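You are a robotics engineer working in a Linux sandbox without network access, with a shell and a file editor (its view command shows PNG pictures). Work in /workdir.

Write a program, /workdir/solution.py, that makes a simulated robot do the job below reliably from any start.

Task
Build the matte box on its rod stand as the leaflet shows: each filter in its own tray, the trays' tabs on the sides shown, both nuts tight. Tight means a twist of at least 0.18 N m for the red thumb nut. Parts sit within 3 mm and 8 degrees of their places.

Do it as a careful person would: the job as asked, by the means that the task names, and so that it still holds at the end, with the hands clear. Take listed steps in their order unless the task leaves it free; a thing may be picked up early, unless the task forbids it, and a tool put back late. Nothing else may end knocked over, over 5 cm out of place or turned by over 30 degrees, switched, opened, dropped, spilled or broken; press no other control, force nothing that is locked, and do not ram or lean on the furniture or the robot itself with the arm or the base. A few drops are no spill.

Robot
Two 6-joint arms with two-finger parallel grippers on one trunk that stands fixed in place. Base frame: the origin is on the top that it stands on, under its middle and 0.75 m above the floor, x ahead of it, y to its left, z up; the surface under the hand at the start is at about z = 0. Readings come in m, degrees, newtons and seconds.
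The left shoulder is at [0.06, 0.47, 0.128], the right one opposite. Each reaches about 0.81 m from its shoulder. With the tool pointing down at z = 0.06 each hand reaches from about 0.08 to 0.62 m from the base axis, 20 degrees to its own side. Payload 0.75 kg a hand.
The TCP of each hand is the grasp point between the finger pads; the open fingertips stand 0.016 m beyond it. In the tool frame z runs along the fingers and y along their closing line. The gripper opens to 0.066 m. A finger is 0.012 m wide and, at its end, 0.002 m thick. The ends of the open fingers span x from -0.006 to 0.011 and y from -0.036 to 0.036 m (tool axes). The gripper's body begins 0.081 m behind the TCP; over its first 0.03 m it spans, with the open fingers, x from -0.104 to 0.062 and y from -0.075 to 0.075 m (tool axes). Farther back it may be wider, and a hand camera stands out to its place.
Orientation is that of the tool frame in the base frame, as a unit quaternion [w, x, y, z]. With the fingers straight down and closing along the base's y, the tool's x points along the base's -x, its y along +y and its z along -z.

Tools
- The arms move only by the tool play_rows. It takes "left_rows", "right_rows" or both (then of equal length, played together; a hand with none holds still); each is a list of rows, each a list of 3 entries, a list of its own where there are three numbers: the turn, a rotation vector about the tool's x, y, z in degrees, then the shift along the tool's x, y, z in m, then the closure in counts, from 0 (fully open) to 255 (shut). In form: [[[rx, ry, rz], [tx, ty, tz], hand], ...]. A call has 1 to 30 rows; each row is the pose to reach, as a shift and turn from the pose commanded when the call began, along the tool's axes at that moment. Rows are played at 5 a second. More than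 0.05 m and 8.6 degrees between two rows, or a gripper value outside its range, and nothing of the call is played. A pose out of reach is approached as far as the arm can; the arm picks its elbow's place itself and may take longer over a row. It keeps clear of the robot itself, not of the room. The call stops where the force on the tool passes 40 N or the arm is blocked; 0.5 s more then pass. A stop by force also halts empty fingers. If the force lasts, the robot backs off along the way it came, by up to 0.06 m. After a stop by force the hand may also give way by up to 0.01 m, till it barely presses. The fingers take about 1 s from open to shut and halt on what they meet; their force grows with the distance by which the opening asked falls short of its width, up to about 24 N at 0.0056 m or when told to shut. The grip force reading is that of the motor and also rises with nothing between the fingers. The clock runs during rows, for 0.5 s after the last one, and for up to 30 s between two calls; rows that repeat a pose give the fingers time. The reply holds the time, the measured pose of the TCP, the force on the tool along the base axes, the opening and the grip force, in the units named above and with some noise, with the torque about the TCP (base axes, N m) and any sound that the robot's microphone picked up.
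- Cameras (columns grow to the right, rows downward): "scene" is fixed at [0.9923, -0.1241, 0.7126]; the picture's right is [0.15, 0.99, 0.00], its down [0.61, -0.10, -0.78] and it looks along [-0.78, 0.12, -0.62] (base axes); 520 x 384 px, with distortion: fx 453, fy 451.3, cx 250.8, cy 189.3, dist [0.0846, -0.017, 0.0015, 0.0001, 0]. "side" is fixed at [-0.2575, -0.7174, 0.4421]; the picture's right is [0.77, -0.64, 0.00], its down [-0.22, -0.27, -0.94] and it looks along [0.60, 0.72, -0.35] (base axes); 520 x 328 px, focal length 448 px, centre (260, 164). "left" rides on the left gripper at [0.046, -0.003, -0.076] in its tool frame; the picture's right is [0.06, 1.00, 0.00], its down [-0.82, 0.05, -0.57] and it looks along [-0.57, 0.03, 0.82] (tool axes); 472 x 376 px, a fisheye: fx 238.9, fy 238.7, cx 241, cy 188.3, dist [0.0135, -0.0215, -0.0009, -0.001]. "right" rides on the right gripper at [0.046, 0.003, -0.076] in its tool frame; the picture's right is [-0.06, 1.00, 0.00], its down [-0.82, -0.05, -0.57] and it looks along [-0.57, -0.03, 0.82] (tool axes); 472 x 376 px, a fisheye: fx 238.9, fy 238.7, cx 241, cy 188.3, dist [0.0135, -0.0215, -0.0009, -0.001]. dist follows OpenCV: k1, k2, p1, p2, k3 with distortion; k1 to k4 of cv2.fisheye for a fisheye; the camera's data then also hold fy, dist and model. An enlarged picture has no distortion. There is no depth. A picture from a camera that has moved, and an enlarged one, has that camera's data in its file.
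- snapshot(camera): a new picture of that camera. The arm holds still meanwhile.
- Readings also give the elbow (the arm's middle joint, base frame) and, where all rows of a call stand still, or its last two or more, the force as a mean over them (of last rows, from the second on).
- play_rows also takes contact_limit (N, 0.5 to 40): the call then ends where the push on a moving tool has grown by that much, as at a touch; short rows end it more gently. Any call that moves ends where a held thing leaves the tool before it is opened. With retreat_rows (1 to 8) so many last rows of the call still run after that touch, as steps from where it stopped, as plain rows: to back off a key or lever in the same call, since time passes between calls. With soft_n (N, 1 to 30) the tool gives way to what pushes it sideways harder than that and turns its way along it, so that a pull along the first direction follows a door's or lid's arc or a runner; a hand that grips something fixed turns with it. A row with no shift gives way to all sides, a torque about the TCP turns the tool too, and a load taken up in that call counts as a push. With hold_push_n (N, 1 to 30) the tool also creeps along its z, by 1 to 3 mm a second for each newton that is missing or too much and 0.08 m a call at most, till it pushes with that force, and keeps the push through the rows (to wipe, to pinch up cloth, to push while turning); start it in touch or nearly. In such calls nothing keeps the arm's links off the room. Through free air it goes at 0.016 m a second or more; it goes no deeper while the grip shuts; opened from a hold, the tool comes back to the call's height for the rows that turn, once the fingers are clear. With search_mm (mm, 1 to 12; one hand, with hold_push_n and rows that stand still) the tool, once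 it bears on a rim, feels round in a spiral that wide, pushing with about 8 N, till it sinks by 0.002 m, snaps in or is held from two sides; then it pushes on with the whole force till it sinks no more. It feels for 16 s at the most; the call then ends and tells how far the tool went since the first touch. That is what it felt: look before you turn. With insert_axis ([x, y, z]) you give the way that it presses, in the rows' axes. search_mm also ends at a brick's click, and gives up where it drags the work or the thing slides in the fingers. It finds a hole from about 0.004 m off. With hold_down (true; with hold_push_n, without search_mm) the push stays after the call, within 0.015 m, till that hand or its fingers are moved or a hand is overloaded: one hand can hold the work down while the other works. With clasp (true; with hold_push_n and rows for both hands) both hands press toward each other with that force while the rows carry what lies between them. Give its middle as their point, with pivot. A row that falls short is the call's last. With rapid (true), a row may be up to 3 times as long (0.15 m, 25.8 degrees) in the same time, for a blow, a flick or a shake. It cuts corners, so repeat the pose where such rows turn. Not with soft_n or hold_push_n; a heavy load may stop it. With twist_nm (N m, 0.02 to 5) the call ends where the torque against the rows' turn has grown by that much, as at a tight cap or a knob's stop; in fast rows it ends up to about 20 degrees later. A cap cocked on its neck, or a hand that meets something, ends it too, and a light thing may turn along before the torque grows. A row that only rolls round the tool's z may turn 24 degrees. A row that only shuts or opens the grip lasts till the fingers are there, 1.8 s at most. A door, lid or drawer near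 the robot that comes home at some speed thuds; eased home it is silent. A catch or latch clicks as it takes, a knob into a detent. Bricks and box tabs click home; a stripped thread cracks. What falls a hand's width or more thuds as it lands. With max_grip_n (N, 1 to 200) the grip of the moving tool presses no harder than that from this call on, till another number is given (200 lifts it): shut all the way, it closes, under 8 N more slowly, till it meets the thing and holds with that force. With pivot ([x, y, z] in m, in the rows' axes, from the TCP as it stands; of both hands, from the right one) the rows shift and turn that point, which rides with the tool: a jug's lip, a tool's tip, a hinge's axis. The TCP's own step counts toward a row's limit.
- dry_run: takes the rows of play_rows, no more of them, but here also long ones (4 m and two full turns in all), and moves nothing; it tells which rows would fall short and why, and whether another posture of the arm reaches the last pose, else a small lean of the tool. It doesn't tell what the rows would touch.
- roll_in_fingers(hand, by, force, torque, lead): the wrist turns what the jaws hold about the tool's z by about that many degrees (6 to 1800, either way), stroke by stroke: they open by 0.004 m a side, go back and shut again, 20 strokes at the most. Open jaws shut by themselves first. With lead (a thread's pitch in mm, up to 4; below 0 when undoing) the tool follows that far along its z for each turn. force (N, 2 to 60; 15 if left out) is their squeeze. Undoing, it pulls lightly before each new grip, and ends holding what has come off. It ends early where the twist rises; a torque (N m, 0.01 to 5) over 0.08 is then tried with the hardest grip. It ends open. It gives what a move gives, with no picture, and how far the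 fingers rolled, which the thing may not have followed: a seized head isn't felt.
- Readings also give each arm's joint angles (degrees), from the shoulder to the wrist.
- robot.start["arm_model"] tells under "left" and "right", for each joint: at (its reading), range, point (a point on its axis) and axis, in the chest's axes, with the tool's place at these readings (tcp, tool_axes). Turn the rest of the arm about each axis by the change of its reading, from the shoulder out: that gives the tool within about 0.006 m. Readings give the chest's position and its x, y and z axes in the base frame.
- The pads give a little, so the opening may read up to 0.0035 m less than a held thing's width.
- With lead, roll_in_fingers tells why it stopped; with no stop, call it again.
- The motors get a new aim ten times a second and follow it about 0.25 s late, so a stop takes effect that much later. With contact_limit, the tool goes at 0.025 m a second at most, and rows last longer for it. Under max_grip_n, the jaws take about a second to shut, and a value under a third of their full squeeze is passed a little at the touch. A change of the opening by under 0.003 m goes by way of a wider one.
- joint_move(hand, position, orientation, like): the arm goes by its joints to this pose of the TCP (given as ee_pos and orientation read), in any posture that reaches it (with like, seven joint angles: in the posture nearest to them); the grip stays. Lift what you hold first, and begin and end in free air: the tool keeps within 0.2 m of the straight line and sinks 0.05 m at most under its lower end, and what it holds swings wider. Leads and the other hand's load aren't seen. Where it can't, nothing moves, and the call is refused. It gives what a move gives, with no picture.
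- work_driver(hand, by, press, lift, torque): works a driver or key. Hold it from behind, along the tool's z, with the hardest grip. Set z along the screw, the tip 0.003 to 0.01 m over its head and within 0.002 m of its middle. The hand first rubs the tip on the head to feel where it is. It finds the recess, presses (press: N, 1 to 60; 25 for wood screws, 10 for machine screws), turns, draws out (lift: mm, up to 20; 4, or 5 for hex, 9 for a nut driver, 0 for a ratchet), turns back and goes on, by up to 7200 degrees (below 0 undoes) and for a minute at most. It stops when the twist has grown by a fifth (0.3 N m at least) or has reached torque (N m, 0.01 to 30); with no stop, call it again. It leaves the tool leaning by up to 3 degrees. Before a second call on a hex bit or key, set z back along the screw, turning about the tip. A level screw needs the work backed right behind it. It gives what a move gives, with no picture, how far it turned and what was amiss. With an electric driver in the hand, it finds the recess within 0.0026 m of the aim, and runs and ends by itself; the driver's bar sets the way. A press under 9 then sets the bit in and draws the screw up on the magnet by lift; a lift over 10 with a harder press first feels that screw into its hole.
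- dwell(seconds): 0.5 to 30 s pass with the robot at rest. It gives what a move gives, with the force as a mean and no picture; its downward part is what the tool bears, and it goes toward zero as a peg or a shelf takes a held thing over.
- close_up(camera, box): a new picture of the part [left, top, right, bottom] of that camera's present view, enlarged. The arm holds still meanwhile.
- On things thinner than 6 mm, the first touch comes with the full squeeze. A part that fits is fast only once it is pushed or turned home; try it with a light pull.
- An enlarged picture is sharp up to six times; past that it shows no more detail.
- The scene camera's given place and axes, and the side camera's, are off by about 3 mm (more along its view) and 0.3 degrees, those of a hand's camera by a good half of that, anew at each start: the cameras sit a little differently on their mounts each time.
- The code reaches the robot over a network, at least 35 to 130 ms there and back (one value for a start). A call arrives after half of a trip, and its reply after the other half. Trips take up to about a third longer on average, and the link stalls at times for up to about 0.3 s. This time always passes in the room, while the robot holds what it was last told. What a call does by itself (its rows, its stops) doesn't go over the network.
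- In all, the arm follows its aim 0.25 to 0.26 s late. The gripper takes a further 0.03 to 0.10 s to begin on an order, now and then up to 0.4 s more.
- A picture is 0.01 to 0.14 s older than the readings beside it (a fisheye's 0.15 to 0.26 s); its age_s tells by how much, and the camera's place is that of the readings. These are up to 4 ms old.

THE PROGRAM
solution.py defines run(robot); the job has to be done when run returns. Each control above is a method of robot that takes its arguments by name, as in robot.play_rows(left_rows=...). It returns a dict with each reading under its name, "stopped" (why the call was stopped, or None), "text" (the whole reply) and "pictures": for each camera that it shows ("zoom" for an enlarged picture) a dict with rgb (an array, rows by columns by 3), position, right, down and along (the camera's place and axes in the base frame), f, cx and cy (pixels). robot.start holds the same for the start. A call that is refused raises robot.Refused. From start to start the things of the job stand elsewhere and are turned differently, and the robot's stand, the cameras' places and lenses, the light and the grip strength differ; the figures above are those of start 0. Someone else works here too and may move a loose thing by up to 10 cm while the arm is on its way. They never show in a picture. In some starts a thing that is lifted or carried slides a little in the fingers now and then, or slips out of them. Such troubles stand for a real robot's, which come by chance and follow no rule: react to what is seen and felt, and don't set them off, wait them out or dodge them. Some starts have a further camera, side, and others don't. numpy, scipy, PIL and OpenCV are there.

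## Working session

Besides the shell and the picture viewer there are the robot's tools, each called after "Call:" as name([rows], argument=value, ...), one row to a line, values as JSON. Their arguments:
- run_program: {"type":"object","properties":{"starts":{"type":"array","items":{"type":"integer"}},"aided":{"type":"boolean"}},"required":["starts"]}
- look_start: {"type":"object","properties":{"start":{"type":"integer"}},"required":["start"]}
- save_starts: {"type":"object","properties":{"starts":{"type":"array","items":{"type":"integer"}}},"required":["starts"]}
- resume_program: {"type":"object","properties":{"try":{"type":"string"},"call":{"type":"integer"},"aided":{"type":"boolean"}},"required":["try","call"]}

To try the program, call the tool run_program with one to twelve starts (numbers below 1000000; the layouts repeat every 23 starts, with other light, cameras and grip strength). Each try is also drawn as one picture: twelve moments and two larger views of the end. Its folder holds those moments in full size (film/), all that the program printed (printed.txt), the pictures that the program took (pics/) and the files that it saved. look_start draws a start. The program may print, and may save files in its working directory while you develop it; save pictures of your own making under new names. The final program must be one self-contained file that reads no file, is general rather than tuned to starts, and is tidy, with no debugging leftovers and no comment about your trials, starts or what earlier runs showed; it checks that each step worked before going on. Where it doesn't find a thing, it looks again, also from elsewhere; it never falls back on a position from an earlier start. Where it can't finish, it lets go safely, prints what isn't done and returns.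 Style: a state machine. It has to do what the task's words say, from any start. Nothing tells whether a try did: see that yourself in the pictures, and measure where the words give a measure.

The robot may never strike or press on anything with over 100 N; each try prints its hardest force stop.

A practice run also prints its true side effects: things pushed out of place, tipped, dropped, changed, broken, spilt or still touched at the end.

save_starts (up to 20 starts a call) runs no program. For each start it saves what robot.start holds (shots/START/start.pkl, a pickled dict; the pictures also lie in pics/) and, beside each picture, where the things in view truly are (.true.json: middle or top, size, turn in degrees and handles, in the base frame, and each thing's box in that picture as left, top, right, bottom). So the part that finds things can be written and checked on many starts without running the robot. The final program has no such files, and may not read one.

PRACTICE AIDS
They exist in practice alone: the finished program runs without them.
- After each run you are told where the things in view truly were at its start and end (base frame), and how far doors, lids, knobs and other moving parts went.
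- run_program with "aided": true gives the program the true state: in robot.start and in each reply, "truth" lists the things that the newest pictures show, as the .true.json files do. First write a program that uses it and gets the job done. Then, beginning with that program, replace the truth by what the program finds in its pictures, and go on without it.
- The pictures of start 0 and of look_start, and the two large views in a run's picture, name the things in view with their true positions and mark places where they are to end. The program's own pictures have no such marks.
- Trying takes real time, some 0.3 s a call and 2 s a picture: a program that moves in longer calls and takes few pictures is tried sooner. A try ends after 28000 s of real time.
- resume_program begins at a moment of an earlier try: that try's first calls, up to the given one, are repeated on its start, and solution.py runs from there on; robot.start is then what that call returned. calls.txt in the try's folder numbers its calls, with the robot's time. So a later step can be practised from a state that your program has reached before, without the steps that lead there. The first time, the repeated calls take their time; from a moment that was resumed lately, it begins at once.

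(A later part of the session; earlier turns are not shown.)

```bash
cd /workdir; for s in 0 22 5 12; do grep -E "^==|^END" runs/029_start$s/log.txt | awk '{printf "%s ", $0; print ""}' | cut -c1-90 | (head -40 | awk 'NR%1==0' | tr '\n' '|' | sed 's/== //g; s/ real / r/g; s/ cpu / c/g'); echo; tail -1 runs/029_start$s/log.txt; done | cut -c1-1900 | head -4; cat src/d_vision.py
```

```text
CALIBRATE housing #0 t 0 r0 c1 |SURVEY housing #14 t 38 r70 c15 |PLAN housing #24 t 52 r125 c31 |TAKE housing #30 t 76 r166 c35 |REST housing #39 t 94 r193 c37 |PLAN housing #48 t 114 r227 c38 |TAKE housing #48 t 114 r241 c50 |REST housing #59 t 149 r279 c52 |PLAN housing #67 t 167 r315 c55 |TAKE housing #67 t 167 r316 c56 |FIT housing #79 t 190 r347 c57 |CHECK housing #104 t 229 r442 c64 |PLAN first nut #110 t 229 r457 c67 |TAKE first nut #110 t 229 r459 c70 |FIT first nut #122 t 258 r495 c71 |CHECK first nut #159 t 327 r659 c87 |SCREW first nut #163 t 327 r666 c90 |RECOVER first nut #271 t 624 r1194 c97 |SURVEY first nut #271 t 624 r1194 c97 |PLAN first nut #271 t 624 r1194 c97 |SCREW first nut #271 t 624 r1194 c97 |PLAN second nut #316 t 689 r1324 c102 |TAKE second nut #316 t 689 r1324 c102 |FIT second nut #327 t 709 r1349 c104 |CHECK second nut #370 t 788 r1490 c128 |SCREW second nut #374 t 788 r1501 c134 |PLAN blue tray #500 t 1126 r1923 c144 |TAKE blue tray #500 t 1126 r1923 c144 |RECOVER blue tray #510 t 1151 r1941 c146 |SURVEY blue tray #510 t 1151 r1941 c146 |PLAN blue tray #510 t 1151 r1941 c146 |TAKE blue tray #510 t 1151 r1941 c146 |FIT blue tray #522 t 1172 r1960 c148 |CHECK blue tray #553 t 1219 r2029 c159 |PLAN grey filter #557 t 1219 r2037 c162 |TAKE grey filter #557 t 1219 r2038 c163 |PASS grey filter #566 t 1240 r2056 c165 |FIT grey filter #584 t 1279 r2100 c169 |RECOVER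 grey filter #586 t 1290 r2111 c169 |SURVEY grey filter #586 t 1290 r2111 c169 |
END real 2175 s, robot 1343 s, calls 616
CALIBRATE housing #0 t 0 r1 c1 |SURVEY housing #13 t 31 r61 c15 |PLAN housing #23 t 47 r116 c28 |TAKE housing #29 t 66 r150 c33 |REST housing #38 t 85 r181 c35 |PLAN housing #46 t 101 r209 c37 |TAKE housing #46 t 101 r215 c42 |FIT housing #56 t 130 r248 c43 |CHECK housing #76 t 170 r324 c49 |PLAN first nut #82 t 170 r335 c52 |TAKE first nut #82 t 170 r335 c52 |FIT first nut #93 t 194 r364 c53 |CHECK first nut #117 t 239 r471 c66 |SCREW first nut #121 t 239 r479 c68 |PLAN second nut #210 t 550 r1005 c77 |TAKE second nut #210 t 550 r1006 c77 |FIT second nut #222 t 575 r1035 c79 |CHECK second nut #309 t 755 r1375 c129 |SCREW second nut #313 t 755 r1385 c133 |PLAN blue tray #388 t 1054 r1741 c145 |TAKE blue tray #388 t 1054 r1741 c145 |FIT blue tray #399 t 1081 r1765 c147 |CHECK blue tray #428 t 1128 r1834 c157 |PLAN grey filter #434 t 1128 r1843 c161 |TAKE grey filter #434 t 1128 r1843 c161 |PASS grey filter #443 t 1150 r1861 c162 |FIT grey filter #459 t 1180 r1896 c167 |CHECK grey filter #493 t 1242 r1974 c176 |PLAN yellow tray #499 t 1242 r1985 c181 |TAKE yellow tray #499 t 1242 r1985 c181 |FIT yellow tray #508 t 1265 r2004 c183 |CHECK yellow tray #574 t 1392 r2183 c208 |PLAN orange filter #580 t 1392 r2196 c214 |TAKE orange filter #580 t 1392 r2196 c214 |PASS orange filter #593 t 1432 r2231 c217 |FIT orange filter #609 t 1470 r2277 c222 |CHECK orange filter #638 t 1528 r2386 c234 |PLAN hood #644 t 1528 r2399 c239 |TAKE hood #644 t 1528 r2399 c239 |FIT hood #655 t 1553 r2426 c241 |
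END real 2959 s, robot 1961 s, calls 841
# ---------------------------------------------------------------- seeing: solids fitted to pictures

class Link:
    """One rigid step of a chain of frames. With a spread (mm, degrees) a fit may correct it."""

    def __init__(self, T, spread=None):
        self.T = np.array(T)
        self.trust(spread)

    def trust(self, spread, about=np.eye(4)):
        """Takes the present value as the expected one, within this spread along the axes of a frame on it."""
        self.expected = self.T.copy()
        self.weight = None
        if spread is not None:
            spread = np.r_[np.broadcast_to(spread[0], 3) * MM, np.broadcast_to(spread[1], 3) * DEG]
            root = adjoint(inv(about)) / spread[:, None]
            self.weight = root.T @ root
        return self


def chain_pose(chain):
    T = np.eye(4)
    for link in chain:
        T = T @ link.T
    return T


class Body:
    """A shape at the end of a chain of links. One that is not fitted only hides the others."""

    def __init__(self, shape, chain, fitted=True):
        self.shape, self.chain, self.fitted = shape, list(chain), fitted

    @property
    def T(self):
        return chain_pose(self.chain)


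def camera_pose(data):
    u, _, vt = np.linalg.svd(np.c_[data["right"], data["down"], data["along"]])
    return pose(u @ vt, data["position"])


class Picture:
    """An image, its lens, the chain of links that ends at the camera, and the bodies that may show in it."""

    def __init__(self, data, chain, bodies=()):
        self.data, self.rgb = data, np.asarray(data["rgb"])
        self.image = cv2.GaussianBlur(self.rgb.astype(np.float32), (0, 0), 0.8)
        self.size = np.array(self.rgb.shape[1::-1])
        self.focal = np.array([data["f"], data.get("fy") or data["f"]], float)
        self.centre = np.array([data["cx"], data["cy"]], float) - 0.5
        self.model, self.dist = data.get("model"), data.get("dist")
        self.chain, self.bodies = list(chain), list(bodies)
        self.free, self._maps = np.ones(self.rgb.shape[:2], bool), {}

    @property
    def T(self):
        return chain_pose(self.chain)

    def lens(self, p):
        """Pixels of points given in the camera's frame."""
        if self.model == "fisheye":
            r = np.hypot(p[..., 0], p[..., 1]) + 1e-12
            angle = np.minimum(np.arctan2(r, p[..., 2]), 1.5)
            a2, k = angle * angle, self.dist
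            xy = p[..., :2] * (angle * (1 + a2 * (k[0] + a2 * (k[1] + a2 * (k[2] + a2 * k[3])))) / r)[..., None]
        else:
            xy = p[..., :2] / np.maximum(p[..., 2:], 1e-3)
            if self.dist is not None:
                k1, k2, p1, p2, k3 = self.dist
                x, y = xy[..., 0], xy[..., 1]
                r2 = np.minimum(x * x + y * y, 1.5)
                gain = 1 + r2 * (k1 + r2 * (k2 + r2 * k3))
                xy = np.stack([x * gain + 2 * p1 * x * y + p2 * (r2 + 2 * x * x),
                               y * gain + p1 * (r2 + 2 * y * y) + 2 * p2 * x * y], -1)
        return xy * self.focal + self.centre

    def pixels(self, points):
        return self.lens(apply(inv(self.T), points))

    def rays(self, pixels):
        """Directions in the base frame through these pixels."""
        xy = ((np.asarray(pixels, float).reshape(-1, 1, 2)) - self.centre) / self.focal
        if self.model == "fisheye":
            xy = cv2.fisheye.undistortPoints(xy, np.eye(3), np.asarray(self.dist, float))
        elif self.dist is not None:
            xy = cv2.undistortPoints(xy, np.eye(3), np.asarray(self.dist, float))
        return unit(np.c_[xy.reshape(-1, 2), np.ones(len(xy))]) @ self.T[:3, :3].T

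    def inside(self, uv, margin=2):
        ok = ((uv >= margin) & (uv <= self.size - 1 - margin)).all(-1)
        if self.model == "fisheye":
            ok &= np.linalg.norm((uv - self.centre) / self.focal, axis=-1) < 0.97
        return ok

    def hidden(self, points, skip=None):
        """Which of these points (base frame) lie behind one of the bodies."""
        hidden, eye = np.zeros(len(points), bool), self.T[:3, 3]
        for body in self.bodies:
            if body.shape is not skip and not hidden.all():
                back = inv(body.T)
                hidden[~hidden] = body.shape.blocks(apply(back, points[~hidden]), apply(back, eye))
        return hidden

    def orientation_maps(self, tolerance):
        """For eight directions, how clear an edge across that direction lies within the tolerance (px)."""
        if tolerance not in self._maps:
            soft = cv2.GaussianBlur(self.image, (0, 0), 0.7)
            gx, gy = (cv2.Sobel(soft, cv2.CV_32F, dx, 1 - dx, scale=1 / 8) for dx in (1, 0))
            xx, yy, xy = (gx * gx).mean(2), (gy * gy).mean(2), (gx * gy).mean(2)
            strength = np.sqrt(np.hypot(xx - yy, 2 * xy))
            strength = strength ** 2 / (strength ** 2 + 3.0 ** 2)
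            angle = 0.5 * np.arctan2(2 * xy, xx - yy)
            disc = cv2.getStructuringElement(cv2.MORPH_ELLIPSE, (2 * (tolerance // 2) + 1,) * 2)
            maps = []
            for k in range(8):
                response = cv2.dilate(strength * np.cos(angle - k * np.pi / 8) ** 16, disc)
                maps.append(cv2.GaussianBlur(response, (0, 0), tolerance / 2.5))
            maps = np.array(maps)
            self._maps[tolerance] = maps - 0.7 * maps.mean(0)
        return self._maps[tolerance]


class Marks:
    """Points on the edges of one body that a picture should show."""

    def __init__(self, picture, body, spacing, margin=2):
        self.picture, self.body = picture, body
        e = body.shape.edges
        to_camera = inv(picture.T) @ body.T
        eye = inv(to_camera)[:3, 3]
        view = unit(eye - (e["a"] + e["b"]) / 2)
        face1, face2 = (e["n1"] * view).sum(1), (e["n2"] * view).sum(1)
        outline = (face1 * face2 < 0) & (e["kind"] != FLAT)
        shown = np.where(e["kind"] == ROUND, outline, (e["kind"] == FLAT) | (np.maximum(face1, face2) > 0))
        depth = np.maximum(np.linalg.norm(eye - (e["a"] + e["b"]) / 2, axis=1), 0.05)
        length = np.linalg.norm(np.cross(e["b"] - e["a"], view), axis=1) / depth * picture.focal[0]
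        total = np.floor(np.cumsum(np.where(shown, np.minimum(length / spacing, 200), 0)) + 0.5).astype(int)
        counts = np.diff(np.r_[0, total])
        index = np.repeat(np.arange(len(counts)), counts)
        part = (np.arange(len(index)) - np.repeat(total - counts, counts) + 0.5) / counts[index]
        points = e["a"][index] + part[:, None] * (e["b"] - e["a"])[index]
        seen = apply(to_camera, points)
        keep = picture.inside(picture.lens(seen), margin) & (seen[:, 2] > 0.02)
        probes = apply(body.T, points[keep] + 0.15 * MM * e["free"][index[keep]])
        keep[keep] = ~picture.hidden(probes, None if body.shape is BOARD else BOARD)
        index, points = index[keep], points[keep]
        self.index, self.part, self.outline = index, part[keep], outline[index]
        self.weights = np.where(self.outline, 1.0, 0.4)
        self.shares = body.shape.crispness * self.weights / np.hypot(1, counts[index] * spacing / 150)
        self.tangents = unit(e["b"] - e["a"])[index]
        self.outward = unit(np.cross(self.tangents, eye - points))
        self.outward *= np.where((self.outward * e["free"][index]).sum(1) < 0, -1, 1)[:, None]
        rounded = np.where(self.outline[:, None], self.outward, e["free"][index])
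        self.points = points + e["bevel"][index, None] * (rounded - (e["n1"] + e["n2"])[index])

    def __len__(self):
        return len(self.points)

    def project(self, T=None):
        """Pixels of the marks and the edges' normals there, pointing out of the body."""
        T = inv(self.picture.T) @ (self.body.T if T is None else T)
        uv = self.picture.lens(apply(T, self.points))
        along = unit(self.picture.lens(apply(T, self.points + 0.2 * MM * self.tangents)) - uv)
        out = self.picture.lens(apply(T, self.points + 0.2 * MM * self.outward)) - uv
        normal = along[:, ::-1] * (1, -1)
        return uv, normal * np.where((normal * out).sum(1) < 0, -1, 1)[:, None]

    def scan(self, reach):
        """Reads the picture across each mark and keeps the clearness and the place of the steps found."""
        self.origin, self.normal = self.project()
        steps = np.arange(-reach - 2, reach + 3, dtype=np.float32)
        line = self.origin[:, None] + steps[None, :, None] * self.normal[:, None]
        along = self.normal[:, None, ::-1] * (1, -1)
        profile = sum(cv2.remap(self.picture.image, (line + s * along).astype(np.float32), None, cv2.INTER_LINEAR,
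                                borderMode=cv2.BORDER_REPLICATE) for s in (-3, -1, 1, 3)) / 4
        slope = np.sqrt((((profile[:, 2:] - profile[:, :-2]) / 2) ** 2).mean(2))
        left, mid, right = slope[:, :-2], slope[:, 1:-1], slope[:, 2:]
        peak = (mid >= left) & (mid > right) & (mid > 1.0) & self.picture.inside(line[:, 2:-2], 1)
        self.places = steps[2:-2] + np.where(peak, 0.5 * (left - right) / np.minimum(left - 2 * mid + right, -1e-6), 0)
        self.clearness = np.where(peak, mid ** 2 / (mid ** 2 + 3.5 ** 2) * (1 + mid / 40), 0)

    def match(self, width):
        """For each mark, how far (px) the likely step lies from its present place, and how sure that is."""
        uv = self.picture.pixels(apply(self.body.T, self.points))
        offsets = self.places - ((uv - self.origin) * self.normal).sum(1)[:, None]
        odds = self.clearness * np.exp(-0.5 * (offsets / width) ** 2)
        best = odds.argmax(1)[:, None]
        top = np.take_along_axis(odds, best, 1)[:, 0]
        return np.take_along_axis(offsets, best, 1)[:, 0], top / (odds.sum(1) + 0.15)

    def jacobian(self, columns, size):
        """How each mark moves along its normal (px) with the twists of the links."""
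        camera = self.picture.T
        points = apply(self.body.T, self.points)
        seen = apply(inv(camera), points)
        uv = self.picture.lens(seen)
        slope = np.stack([((self.picture.lens(seen + 1e-6 * axis) - uv) * self.normal).sum(1) for axis in np.eye(3)], 1)
        slope = slope @ camera[:3, :3].T / 1e-6
        J = np.zeros((len(points), size))
        for chain, sign in ((self.body.chain, 1), (self.picture.chain, -1)):
            T = np.eye(4)
            for link in chain:
                T = T @ link.T
                if link in columns:
                    k = columns[link]
                    J[:, k:k + 3] += sign * slope @ T[:3, :3]
                    J[:, k + 3:k + 6] += sign * np.cross(points - T[:3, 3], slope) @ T[:3, :3]
        return J


def marks_of(pictures, spacing, margin=2):
    found = [Marks(p, body, spacing, margin) for p in pictures for body in p.bodies if body.fitted]
    return [m for m in found if len(m)]


class Fit:
    """Corrects the free links so that the bodies' edges lie on the steps in the pictures."""

    def __init__(self, pictures, widths=(6, 3, 1.5, 1), spacing=8):
        links = [link for p in pictures for chain in [p.chain] + [b.chain for b in p.bodies if b.fitted]
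                 for link in chain if link.weight is not None]
        self.columns = {link: 6 * k for k, link in enumerate(dict.fromkeys(links))}
        for width in widths:
            self.marks = marks_of(pictures, spacing)
            for m in self.marks:
                m.scan(int(3 * width) + 1)
            for narrowing in (1.0, 0.85, 0.7):
                self.step(max(width * narrowing, 0.9))

    def step(self, width):
        size = 6 * len(self.columns)
        H, g = np.zeros((size, size)), np.zeros(size)
        for link, k in self.columns.items():
            H[k:k + 6, k:k + 6] = link.weight
            g[k:k + 6] = link.weight @ to_twist(inv(link.T) @ link.expected)
        for m in self.marks:
            offset, sure = m.match(width)
            J = m.jacobian(self.columns, size)
            w = sure * m.shares / (1.0 + 0.5 * width) ** 2
            H += J.T @ (w[:, None] * J)
            g += J.T @ (w * offset)
        self.covariance = np.linalg.inv(H)
        delta = self.covariance @ g
        for link, k in self.columns.items():
            link.T = link.T @ from_twist(delta[k:k + 6])

    def marks_beyond(self, link):
        return [m for m in self.marks if link is None or link in m.body.chain]

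    def support(self, link=None, width=1.2):
        """The share of the outlines that lies on a step, and the number of marks that this rests on."""
        hits = [(np.abs(offset) < width)[m.outline] & (sure > 0.25)[m.outline]
                for m in self.marks_beyond(link) for offset, sure in [m.match(width)]]
        hits = np.concatenate(hits) if hits else np.zeros(0)
        return hits.sum() / max(len(hits), 1), len(hits)

    def merit(self, link=None, width=1.0):
        """How well the marks, or those of the bodies beyond a link, lie on steps: from 0 to 1."""
        hits, total = 0.0, 3.0
        for m in self.marks_beyond(link):
            offset, sure = m.match(width)
            hits += (np.minimum(2 * sure, 1) * np.exp(-0.5 * (offset / (0.9 * width)) ** 2)) @ m.shares
            total += m.shares.sum()
        return hits / total

    def doubts(self, link):
        """Twists of 1 mm along which the link is least well known."""
        k = self.columns[link]
        covariance = self.covariance[k:k + 6, k:k + 6]
        ways = np.linalg.eigh(covariance[:3, :3])[1].T[::-1]
        return [covariance[:, :3] @ way / (way @ covariance[:3, :3] @ way) * MM for way in ways]

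    def spread(self, link):
        """The standard deviations of a link's twist (mm, degrees)."""
        k = self.columns[link]
        return np.sqrt(np.diag(self.covariance)[k:k + 6]) / np.r_[[MM] * 3, [DEG] * 3]


def best_fit(pictures, link, starts, widths, spacing, shakes=(), enough=1.0):
    """Fits from several poses of a link, then from poses so many mm off the best, and keeps the best."""
    links = [link for p in pictures for chain in [p.chain] + [b.chain for b in p.bodies] for link in chain
             if link.weight is not None]
    judged = None if any(link in p.chain for p in pictures) else link
    best = (-1.0, None, [link.T for link in links])

    def attempt(T, values, widths):
        for other, value in zip(links, values):
            other.T = value
        link.T = T
        fit = Fit(pictures, widths, spacing)
        return max(best, (fit.merit(judged, widths[-1] ** 0.5), fit, [link.T for link in links]), key=lambda result: result[0])

    first = best[2]
    for T in starts:
        best = attempt(T, first, widths) if best[0] < enough else best
    for size, k, sign in product(shakes, (0, 1), SIDES):
        if best[0] < enough and link in best[1].columns:
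            T = best[2][links.index(link)]
            best = attempt(T @ from_twist(sign * size * best[1].doubts(link)[k]), best[2], widths[-3:])
    for other, value in zip(links, best[2]):
        other.T = value
    return best[1]


def direction_bins(normal):
    return np.round(np.arctan2(normal[..., 1], normal[..., 0]) / (np.pi / 8)).astype(int) % 8


def aim_camera(picture, link, degrees, rolls=(0,), tolerance=4):
    """Turns a link about its camera so that the bodies beyond that link fall on the picture's edges."""
    reach = int(picture.focal[0] * degrees * DEG) + 1
    marks = [m for m in marks_of([picture], 9, -reach // 2) if link not in m.body.chain]
    if not marks:
        return 0.0
    points = np.vstack([apply(inv(picture.T) @ m.body.T, m.points) for m in marks])
    bins = direction_bins(np.vstack([m.project()[1] for m in marks]))
    weights = np.concatenate([m.weights for m in marks])
    maps = picture.orientation_maps(tolerance)
    view = unit(unit(points).mean(0))
    across = unit(np.cross(view, (1, 0, 0)))
    axes = np.array([across, np.cross(view, across), view])
    step = 0.75 * tolerance / picture.focal[0] * (view[2] if picture.model is None else 1.0)
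    grid = np.arange(-int(degrees * DEG / step), int(degrees * DEG / step) + 1) * step
    best = (-np.inf, None)
    for roll in rolls:
        turns = np.stack(np.meshgrid(grid, grid, [roll * DEG]), -1).reshape(-1, 3)
        rolled = points @ rotvec_matrix(view * roll * DEG).T
        uv = picture.lens(rolled)
        flow = np.array([(picture.lens(rolled + 1e-4 * np.cross(a, rolled)) - uv) / 1e-4 for a in axes[:2]])
        moved = (uv + np.tensordot(turns[:, :2], flow, 1) + 0.5).astype(np.int32)
        u, v = moved[..., 0], moved[..., 1]
        ok = (u >= 0) & (v >= 0) & (u < picture.size[0]) & (v < picture.size[1])
        scores = (maps[bins, v * ok, u * ok] * ok) @ weights / weights.sum()
        if scores.max() > best[0]:
            best = (scores.max(), turns[scores.argmax()])
    swing = rotvec_matrix(best[1][:2] @ axes[:2]) @ rotvec_matrix(view * best[1][2])
    after = chain_pose(picture.chain[picture.chain.index(link) + 1:])
    link.T = link.T @ after @ pose(swing.T) @ inv(after)
    return best[0]


def search(pictures, link, poses, tile, step, tolerance):
    """Slides the bodies beyond a link over a square tile round each pose; gives (score, pose), the best first."""
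    ticks = np.arange(-int(tile / 2 / step), int(tile / 2 / step) + 1) * step
    grid = np.array(list(product(ticks, ticks)))
    maps = [(p.orientation_maps(tolerance) - 0.08) * p.free for p in pictures]
    found = []
    for link.T in poses:
        total, count = np.zeros(len(grid)), 10.0
        for picture, scores in zip(pictures, maps):
            for body in picture.bodies:
                m = Marks(picture, body, 1.5 * tolerance) if body.fitted and link in body.chain else ()
                if len(m):
                    uv, normal = m.project()
                    flow = np.array([picture.pixels(apply(body.T, m.points) + MM * way) - uv for way in np.eye(3)[:2]]) / MM
                    moved = np.clip(uv + np.tensordot(grid, flow, 1) + 0.5, 0, picture.size - 1).astype(np.int32)
                    total += scores[direction_bins(normal), moved[..., 1], moved[..., 0]] @ m.weights
                    count += m.weights.sum()
        found.append((total.max() / np.sqrt(count), shift(*grid[total.argmax()]) @ link.T))
    return sorted(found, key=lambda item: -item[0])


def distinct(found, distance, degrees, most):
    """The best poses that differ from one another."""
    poses = []
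    for _, T in found:
        if all(apart > distance or angle > degrees for apart, angle in (gap(T, other) for other in poses)):
            poses.append(T)
        if len(poses) == most:
            break
    return poses
```

```bash
cd /workdir; cat dev/t_moves.py; python3 dev/t_moves.py 026 029 2>&1 | cut -c1-150 | head -70; cat dev/t_plan.py dev/sim.py
```

```text
import re,glob,sys
import numpy as np
for f in sorted(sum([glob.glob('runs/%s_*/log.txt'%a) for a in sys.argv[1:]],[])):
    state=''; out=[]; n=0
    for l in open(f):
        if l.startswith('=='): state=l.split()[1]
        m=re.match(r'\s+measure (.*?) #(\d+).*?merit (\S+) moved \[(.*?)\]',l)
        if m and 'TRUE' not in l and state in('FIT','PASS','REST','PUT_ASIDE'):
            v=np.array(m[4].split(),float); n+=1
            if np.abs(v[:3]).max()>2.2 or np.abs(v[3:]).max()>2.5: out.append('   %s %s #%s %s %s'%(state,m[1],m[2],m[3],v))
        if 'slipped' in l: out.append(l.rstrip())
    print(f,n); print('\n'.join(out))
runs/026_start0/log.txt 24

runs/026_start12/log.txt 58
   SETBACK #74 FIT the housing slipped out of the fingers
   PASS grey filter #576 0.77>0.80 [ 0.   3.9 -4.6  2.   0.1 -0.2]
   FIT grey filter #593 0.76>0.70 [ 0.5  4.2 -8.   3.4 -0.5 -0.2]
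   FIT orange filter #705 0.78>0.86 [-1.  28.   6.7 19.9  0.6 -0. ]
   FIT orange filter #714 0.66>0.67 [ 0.8 23.3 -5.4 14.3 -0.1 -0.7]
   FIT orange filter #720 0.59>0.62 [ 2.2  2.7 -5.4  0.2 -1.4  0.8]
   FIT orange filter #730 0.60>0.52 [ 4.1 11.4  1.1  0.5 -2.4  0.1]
   FIT orange filter #736 0.56>0.67 [ 2.7  2.  -5.1  1.7 -1.7 -0.9]
   FIT orange filter #742 0.62>0.65 [-2.5  1.3 -1.1  0.9  1.3  0.4]
   FIT orange filter #752 0.54>0.61 [ 2.3  2.9 -4.1  0.6 -1.4 -0.5]
   FIT orange filter #760 0.58>0.54 [ 4.5  4.3  6.3  0.1 -2.4  0.4]
   FIT orange filter #768 0.53>0.52 [-5.7  1.3  9.6  2.4  4.3 -1.2]
   FIT orange filter #774 0.64>0.54 [ 1.3 13.5  8.7 11.5 -0.7  0. ]
   FIT orange filter #779 0.67>0.71 [ 2.1  6.  -0.3  9.4 -1.2 -1. ]
   FIT orange filter #787 0.70>0.71 [-2.9  3.9  7.   1.4  1.9  0.1]
   FIT orange filter #792 0.76>0.80 [ 0.8 -3.2  0.7 -1.2 -0.4  0. ]
   FIT orange filter #798 0.68>0.73 [ 1.9 -1.3 -6.8 -0.7 -1.2 -0. ]
   FIT orange filter #805 0.76>0.71 [-2.6  1.7  0.8  0.6  1.5  0. ]
   FIT orange filter #815 0.69>0.67 [ 0.8  1.1  4.5 -0.  -0.4 -0.1]
   FIT orange filter #819 0.71>0.74 [ 2.  -1.8  2.5 -0.2 -1.  -0.1]
   FIT orange filter #829 0.62>0.64 [-4.6  3.5 -1.1  1.5  2.9 -1.1]
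   FIT orange filter #836 0.76>0.65 [ 0.8  1.2 -8.   0.2 -0.8  1.5]
   FIT orange filter #851 0.71>0.71 [ 1.1 -1.3 -3.6 -0.4 -0.7  0.1]
   FIT orange filter #859 0.69>0.72 [ 4.1  1.6  4.   0.7 -2.2 -0.4]
   FIT orange filter #867 0.64>0.52 [-3.1  0.9  6.9  0.9  2.1  0.4]
   FIT orange filter #873 0.71>0.67 [-3.5 -4.9 -8.4 -3.8  1.6  0.2]
   FIT orange filter #882 0.84>0.88 [-5.7 -2.3  0.3 -0.7  3.4 -0. ]
   FIT orange filter #934 0.78>0.69 [-2.5  0.5  0.2  0.3  1.6 -0.6]
   FIT orange filter #947 0.83>0.89 [ 3.2  0.4  1.4  0.3 -2.1  0.6]
   FIT orange filter #971 0.80>0.74 [-2.4  0.2 -2.3  0.4  1.5 -0.5]
runs/026_start4/log.txt 23
   FIT housing #85 0.76>0.83 [-2.5 -1.   0.4 -0.5  1.4  0.2]
   PASS grey filter #626 0.76>0.72 [ 1.7  3.1  1.2  0.7 -1.  -0.2]
   FIT grey filter #642 0.71>0.81 [ 0.6 -2.5 -0.1  0.3 -0.3 -0.2]
   FIT grey filter #663 0.80>0.88 [ 0.9  8.5 -4.3  5.2 -0.5 -0.2]
runs/026_start7/log.txt 16
   FIT housing #41 0.79>0.75 [ 0.6 -2.5  0.8 -0.2 -0.3  0.4]
   FIT blue tray #493 0.82>0.80 [ 2.3  0.5  1.2  0.3 -0.   0.2]
   PASS grey filter #534 0.78>0.81 [-0.1  1.2  4.4 -0.4  0.1 -0. ]
   FIT grey filter #551 0.85>0.87 [-0.1  2.6 -4.3  0.1 -0.   0. ]
runs/029_start0/log.txt 18
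   FIT first nut #130 0.69>0.78 [-0.1 -0.  -2.6  0.1  0.1 -0.2]
   FIT first nut #147 0.68>0.77 [ 1.1 -0.6  0.5 -2.6 -4.9 -0.1]
   FIT blue tray #531 0.76>0.83 [-2.8  0.7 -1.5  0.2  1.1 -0.7]
   PASS grey filter #577 0.78>0.79 [ 0.1 -0.5  4.9  0.8 -0.4 -0.3]
   SETBACK #586 FIT the grey filter slipped out of the fingers
runs/029_start12/log.txt 28
   FIT housing #74 0.72>0.77 [-0.6  0.1 -3.7  0.3  0.4 -0.1]
   FIT blue tray #103 0.78>0.83 [ 1.2  0.  -7.2  0.2 -0.5 -0.2]
   FIT grey filter #172 0.75>0.72 [-3.4 -0.9 -2.1 -1.1  2.1  0.2]
   FIT grey filter #184 0.83>0.87 [ 3.7  1.1  1.9  1.2 -2.3 -0. ]
   FIT orange filter #289 0.87>0.89 [ -0.3  -8.2 -10.3  -3.7   0.3   0.1]
runs/029_start22/log.txt 36
   FIT yellow tray #519 0.81>0.79 [-1.3  0.6 -3.3  0.2  0.   0. ]
   FIT yellow tray #536 0.77>0.83 [ 1.2  0.6 -5.2  0.2 -0.3  0.4]
   FIT orange filter #619 0.84>0.89 [-0.4 -0.2 -7.8 -2.3  0.3 -0.1]
   FIT hood #671 0.71>0.76 [ 4.8  1.4 -0.4  1.  -2.4 -0.4]
   SETBACK #696 FIT the flag slipped out of the fingers
runs/029_start5/log.txt 26
   SETBACK #30 TAKE the housing slipped out of the fingers
   PASS orange filter #282 0.79>0.87 [ 0.4 -8.6 -3.3 -4.6 -0.4 -0.3]
   FIT orange filter #300 0.86>0.91 [ 0.4  0.4 -5.9 -3.1 -0.2  0.1]
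   FIT hood #343 0.72>0.78 [ 0.9 -0.8 -2.9 -0.3 -0.3 -0.3]
exec(open('/workdir/dev/sim.py').read())
def d(l): return '--' if l.grip is None else '%s%s%+d:%.0f%s'%(l.arm.name[0],'' if l.kind=='fit' else '>'+l.kind[0],l.grip.leaning,l.merit,'(%d,%d,%d)'%(*(l.goal[:2,3]/MM),heading(l.goal)) if l.kind!='fit' else '')+(' %+d f%d'%(l.then.grip.leaning,abs(wrap(heading(l.then.goal)+90))>90) if l.then else '')
for n in eval(sys.argv[1]):
    w=fake(n,Planner); t0=time.time(); out=[]
    if 'top flag' in truth(n): w.flag.put(lying(FLAG,turn('z',heading(w.flag.T))@turn('y',truth(n)['top flag']['tilt']),*apply(w.flag.T,[0,0,.024])[:2]))
    for t in w.nuts: t.put(lying(NUT,np.eye(4),*t.T[:2,3]))
    for seat in seats_of(w):
        for k in range(2):
            l=w.plan(seat); out.append(seat.thing.name[:3]+' '+d(l))
            if l.kind!='rest': break
            seat.thing.put(l.goal)
        seat.thing.put(seat.T)
    print(n,np.round(w.B[:2,3]*1000),'|'.join(out),'%.0fs'%(time.time()-t0),flush=True)
exec(open('/workdir/dev/run.py').read())
class FakeRobot:
    def __init__(s,n): s.start=pickle.load(open(f'/workdir/shots/{n}/start.pkl','rb'))
def fake(n,cls=None):
    w=(cls or World)(FakeRobot(n)); t=truth(n); b=t['matte box kit board']['centre']; B=shift(b[0],b[1],0.011)
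    w.rebase(inv(B)); w.B=B
    for th,nm in((w.housing,'filter housing'),(w.hood,'lens hood'),(w.flag,'top flag'),(w.nuts[0],'red thumb nut'),(w.nuts[1],'red thumb nut2')):
        if nm in t: th.put(inv(B)@tpose(t[nm]))
    return w
```

```bash
cd /workdir; grep -E "swing|stroke|nut height|tighten|== " runs/029_start22/log.txt | sed -n '14,75p' | cut -c1-175; grep -E "gripped" runs/029_start*/log.txt | cut -c1-90 | head -20
```

```text
== SCREW first nut #121 t 239 real 479 cpu 68
   swing #121 left 20 135 60
   nut height #127 7.0 housing (-109.0 13.6 40.7 h-90 l0.2) h -90.06 TRUE-BELIEF [-0.1  0.2 -0.7] yaw -90.0 tilt 0 nut TRUE-BELIEF [-0.4 -0.5 -1. ] yaw -39.0 tilt 0
   stroke #131 6.8 [-0.13 -0.59  1.18 -0.47  0.12  0.59] 267.2
   stroke #132 6.59 [ 0.12  0.52  2.19 -0.16 -0.11  0.33] 273.0
   stroke #133 6.38 [-0.71 -1.17  0.95 -0.21 -0.06  0.21] 279.0
   stroke #134 6.17 [ 0.31  0.42 -1.41 -0.16  0.2   0.36] 284.7
   stroke #135 5.97 [ 0.66 -0.69  0.79 -0.11 -0.08  0.05] 290.3
   stroke #136 5.76 [-0.09  0.24  1.02  0.07 -0.05  0.06] 295.9
   stroke #137 5.55 [ 0.4  -0.1   0.29 -0.08  0.03  0.26] 301.8
   stroke #138 5.34 [ 0.32 -0.61 -0.64 -0.03 -0.19  0.23] 307.4
   stroke #139 5.13 [ 0.1   0.36  0.24 -0.   -0.11 -0.01] 313.3
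   stroke #140 4.92 [-1.36  0.05  2.38 -0.07 -0.13  0.29] 318.9
   stroke #141 4.72 [ 0.43  1.08 -1.9   0.04 -0.03  0.02] 324.8
   stroke #142 4.51 [-0.94 -1.05 -0.08 -0.02  0.09 -0.02] 330.6
   stroke #143 4.3 [ 1.1  -0.55  0.6   0.02 -0.05 -0.18] 336.4
   stroke #144 4.09 [ 0.09 -0.33  0.05  0.05  0.11 -0.03] 342.3
   stroke #145 3.88 [-0.09 -0.4  -1.24  0.11  0.15  0.16] 347.9
   stroke #146 3.67 [-0.18 -0.49 -0.54 -0.13 -0.01 -0.04] 353.8
   stroke #147 3.47 [ 0.43  1.18  1.51 -0.05 -0.   -0.14] 359.5
   stroke #148 3.26 [ 0.28  0.35 -0.26 -0.04  0.01  0.03] 365.3
   nut height #150 3.3 housing (-109.3 13.4 40.7 h-89 l0.4) h -89.44 TRUE-BELIEF [ 0.2  0.3 -0.7] yaw -90.0 tilt 0 nut TRUE-BELIEF [ 0.5 -0.6 -1.3] yaw 79.0 tilt 0
   stroke #151 3.11 [-0.24 -0.08  0.43  0.01 -0.08  0.17] 372.3
   stroke #152 2.9 [-0.94  0.31  1.56 -0.07 -0.11 -0.02] 378.0
   stroke #153 2.69 [ 0.01  0.16 -0.34 -0.12  0.17  0.03] 383.7
   stroke #154 2.48 [ 0.91 -0.82  0.53 -0.2  -0.03  0.06] 389.9
   stroke #155 2.27 [-0.73  0.93 -0.27  0.2   0.03  0.12] 395.6
   stroke #156 2.06 [-0.33  0.58 -0.07  0.21 -0.1  -0.22] 401.4
   stroke #157 1.86 [ 0.44  0.32  0.03 -0.16  0.17 -0.05] 407.3
   stroke #158 1.65 [-1.04 -0.2   0.12  0.14 -0.09 -0.06] 413.2
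   stroke #159 1.44 [ 0.44 -0.5   1.03 -0.02 -0.12 -0.05] 419.0
   stroke #160 1.23 [ 0.53 -0.21 -0.54 -0.06  0.28  0.14] 424.6
   stroke #161 1.02 [ 0.42 -0.14 -0.03 -0.11  0.19 -0.05] 430.7
   stroke #162 0.81 [-1.05 -1.36  0.77  0.12 -0.1  -0.03] 436.4
   stroke #163 0.61 [ 1.33  0.5  -0.55  0.11  0.08 -0.04] 442.1
   stroke #164 0.4 [ 1.05 -0.49 -0.06 -0.34 -0.02 -0.01] 447.9
   stroke #165 0.19 [-0.88  0.64  1.    0.09  0.06 -0.1 ] 453.8
   stroke #166 0.0 [ 0.19  0.88 -0.73  0.12 -0.26  0.13] 459.6
   stroke #167 0.0 [ 0.03  0.5   0.43 -0.    0.19  0.02] 465.4
   nut height #169 1.2 housing (-109.2 13.5 40.7 h-89 l0.4) h -89.41 TRUE-BELIEF [ 0.1  0.2 -0.7] yaw -90.0 tilt 0 nut TRUE-BELIEF [ 0.4 -0.8 -1.2] yaw -68.0 tilt 0
   stroke #170 0.97 [-1.02  0.48 -0.77  0.22 -0.05  0.14] 472.9
   stroke #171 0.76 [-0.4  -0.39 -0.11  0.04 -0.06 -0.02] 478.8
   stroke #172 0.55 [-0.26 -0.45 -0.36 -0.06 -0.15  0.01] 484.6
   stroke #173 0.34 [ 0.3   0.18 -0.28 -0.06  0.09 -0.25] 490.2
   stroke #174 0.14 [ 0.3   0.71 -0.66  0.03 -0.02 -0.19] 496.1
   stroke #175 0.0 [ 0.81  0.65 -1.46  0.01 -0.03  0.21] 502.1
   stroke #176 0.0 [-0.31  0.3   0.51  0.09 -0.1   0.27] 508.0
   nut height #178 1.1 housing (-108.9 13.6 40.7 h-89 l0.4) h -89.33 TRUE-BELIEF [-0.2  0.1 -0.7] yaw -90.0 tilt 0 nut TRUE-BELIEF [ 0.1 -0.1 -1.1] yaw -69.0 tilt 0
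   tighten #180 135 twist 0.25 push -1.9 w 0.02 28.0 nut in tool [-0.82  0.03  0.58] TRUE-BELIEF [ 0.1 -0.1 -1.1] yaw -72.0 tilt 0
   tighten #185 105.5 twist 0.26 push -7.3 w 0.02 28.1 nut in tool [ 0.53 -0.29  3.58] TRUE-BELIEF [ 0.1 -0.1 -1.1] yaw -73.0 tilt 0
   tighten #190 105.5 twist 0.20 push -5.6 w 0.02 28.5 nut in tool [-4.52 -0.22  2.03] TRUE-BELIEF [ 0.1 -0.1 -1.1] yaw -76.0 tilt 0
   tighten #195 105.5 twist 0.25 push -5.4 w 0.02 28.1 nut in tool [-2.38 -0.26  2.18] TRUE-BELIEF [ 0.1 -0.1 -1.1] yaw -77.0 tilt 0
   tighten #200 105.5 twist 0.25 push -5.5 w 0.02 27.9 nut in tool [-2.72 -0.11  2.58] TRUE-BELIEF [ 0.1 -0.1 -1.1] yaw -77.0 tilt 0
   tighten #205 105.5 twist 0.27 push -6.0 w 0.02 27.7 nut in tool [-1.59  0.12  4.3 ] TRUE-BELIEF [ 0.1 -0.1 -1.1] yaw -77.0 tilt 0
   nut height #210 0.7 housing (-108.9 13.5 40.7 h-90 l0.6) h -89.90 TRUE-BELIEF [-0.1 -0.  -0.7] yaw -90.0 tilt 0 nut TRUE-BELIEF [-0.4 -0.2 -0.7] yaw -77.0 tilt 0
== PLAN second nut #210 t 550 real 1005 cpu 77
== TAKE second nut #210 t 550 real 1006 cpu 77
== FIT second nut #222 t 575 real 1035 cpu 79
== CHECK second nut #309 t 755 real 1375 cpu 129
== SCREW second nut #313 t 755 real 1385 cpu 133
   swing #313 left 20 150 70
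   nut height #317 7.6 housing (-108.6 13.3 40.7 h-90 l0.5) h -89.76 TRUE-BELIEF [-0.5  0.2 -0.7] yaw -90.0 tilt 0 nut TRUE-BELIEF [-0.6 -0.4 -1.6] yaw -166.0 tilt 0
runs/029_start0/log.txt:   gripped #38 4.2 24.1 [ 2.06 -0.57 -0.01 -0.07 -0.34 -0.21]
runs/029_start0/log.txt:   gripped #58 24.5 24.0 [ 0.71  0.12 -0.66  0.41 -0.05 -0.09]
runs/029_start0/log.txt:   gripped #78 4.2 23.8 [-0.33  0.68 -0.24  0.07 -0.02  0.25]
runs/029_start0/log.txt:   gripped #121 24.3 24.1 [ 0.2   0.46 -0.63  0.05  0.04 -0.18]
runs/029_start0/log.txt:   gripped #326 24.3 23.9 [ 0.35 -0.27  1.12 -0.23 -0.11  0.32]
runs/029_start0/log.txt:   gripped #521 26.4 24.0 [-2.84  1.79  0.66  0.34  0.38  0.1 ]
runs/029_start0/log.txt:   gripped #565 3.0 23.9 [ 0.04 -0.53 -0.2  -0.22  0.05  0.2 ]
runs/029_start0/log.txt:   gripped #582 3.0 23.6 [ 0.37 -0.36 -0.23 -0.14  0.09 -0.09]
runs/029_start12/log.txt:   gripped #31 4.0 33.0 [-0.33 -0.68  0.1   0.14 -0.15 -0.22]
runs/029_start12/log.txt:   gripped #50 4.0 32.9 [-0.2  -0.34 -0.37 -0.17  0.11  0.14]
runs/029_start12/log.txt:   gripped #94 26.2 32.9 [ 0.05  0.12 -0.37  0.19 -0.04 -0.06]
runs/029_start12/log.txt:   gripped #138 2.9 33.4 [ 0.4   0.5  -0.24  0.04 -0.02 -0.03]
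runs/029_start12/log.txt:   gripped #152 2.9 32.4 [-1.78  1.16 -0.19 -0.04  0.09  0.27]
runs/029_start12/log.txt:   gripped #213 26.2 32.9 [ 0.63 -0.51  0.03 -0.32  0.07  0.2 ]
runs/029_start12/log.txt:   gripped #261 2.9 32.5 [-1.02 -0.38 -0.41  0.06  0.03 -0.36]
runs/029_start12/log.txt:   gripped #275 2.9 33.1 [-0.95  0.63 -0.3   0.13  0.27 -0.03]
runs/029_start12/log.txt:   gripped #327 19.2 32.7 [-0.13 -0.85 -0.48 -0.07 -0.02  0.17]
runs/029_start12/log.txt:   gripped #367 15.0 33.1 [-0.69 -1.   -0.8  -0.06  0.21  0.14]
runs/029_start22/log.txt:   gripped #37 3.9 27.6 [ 1.4   0.41 -0.39  0.05 -0.24  0.21]
runs/029_start22/log.txt:   gripped #55 3.9 28.5 [ 0.52  0.75 -0.5   0.12 -0.04 -0.05]
```

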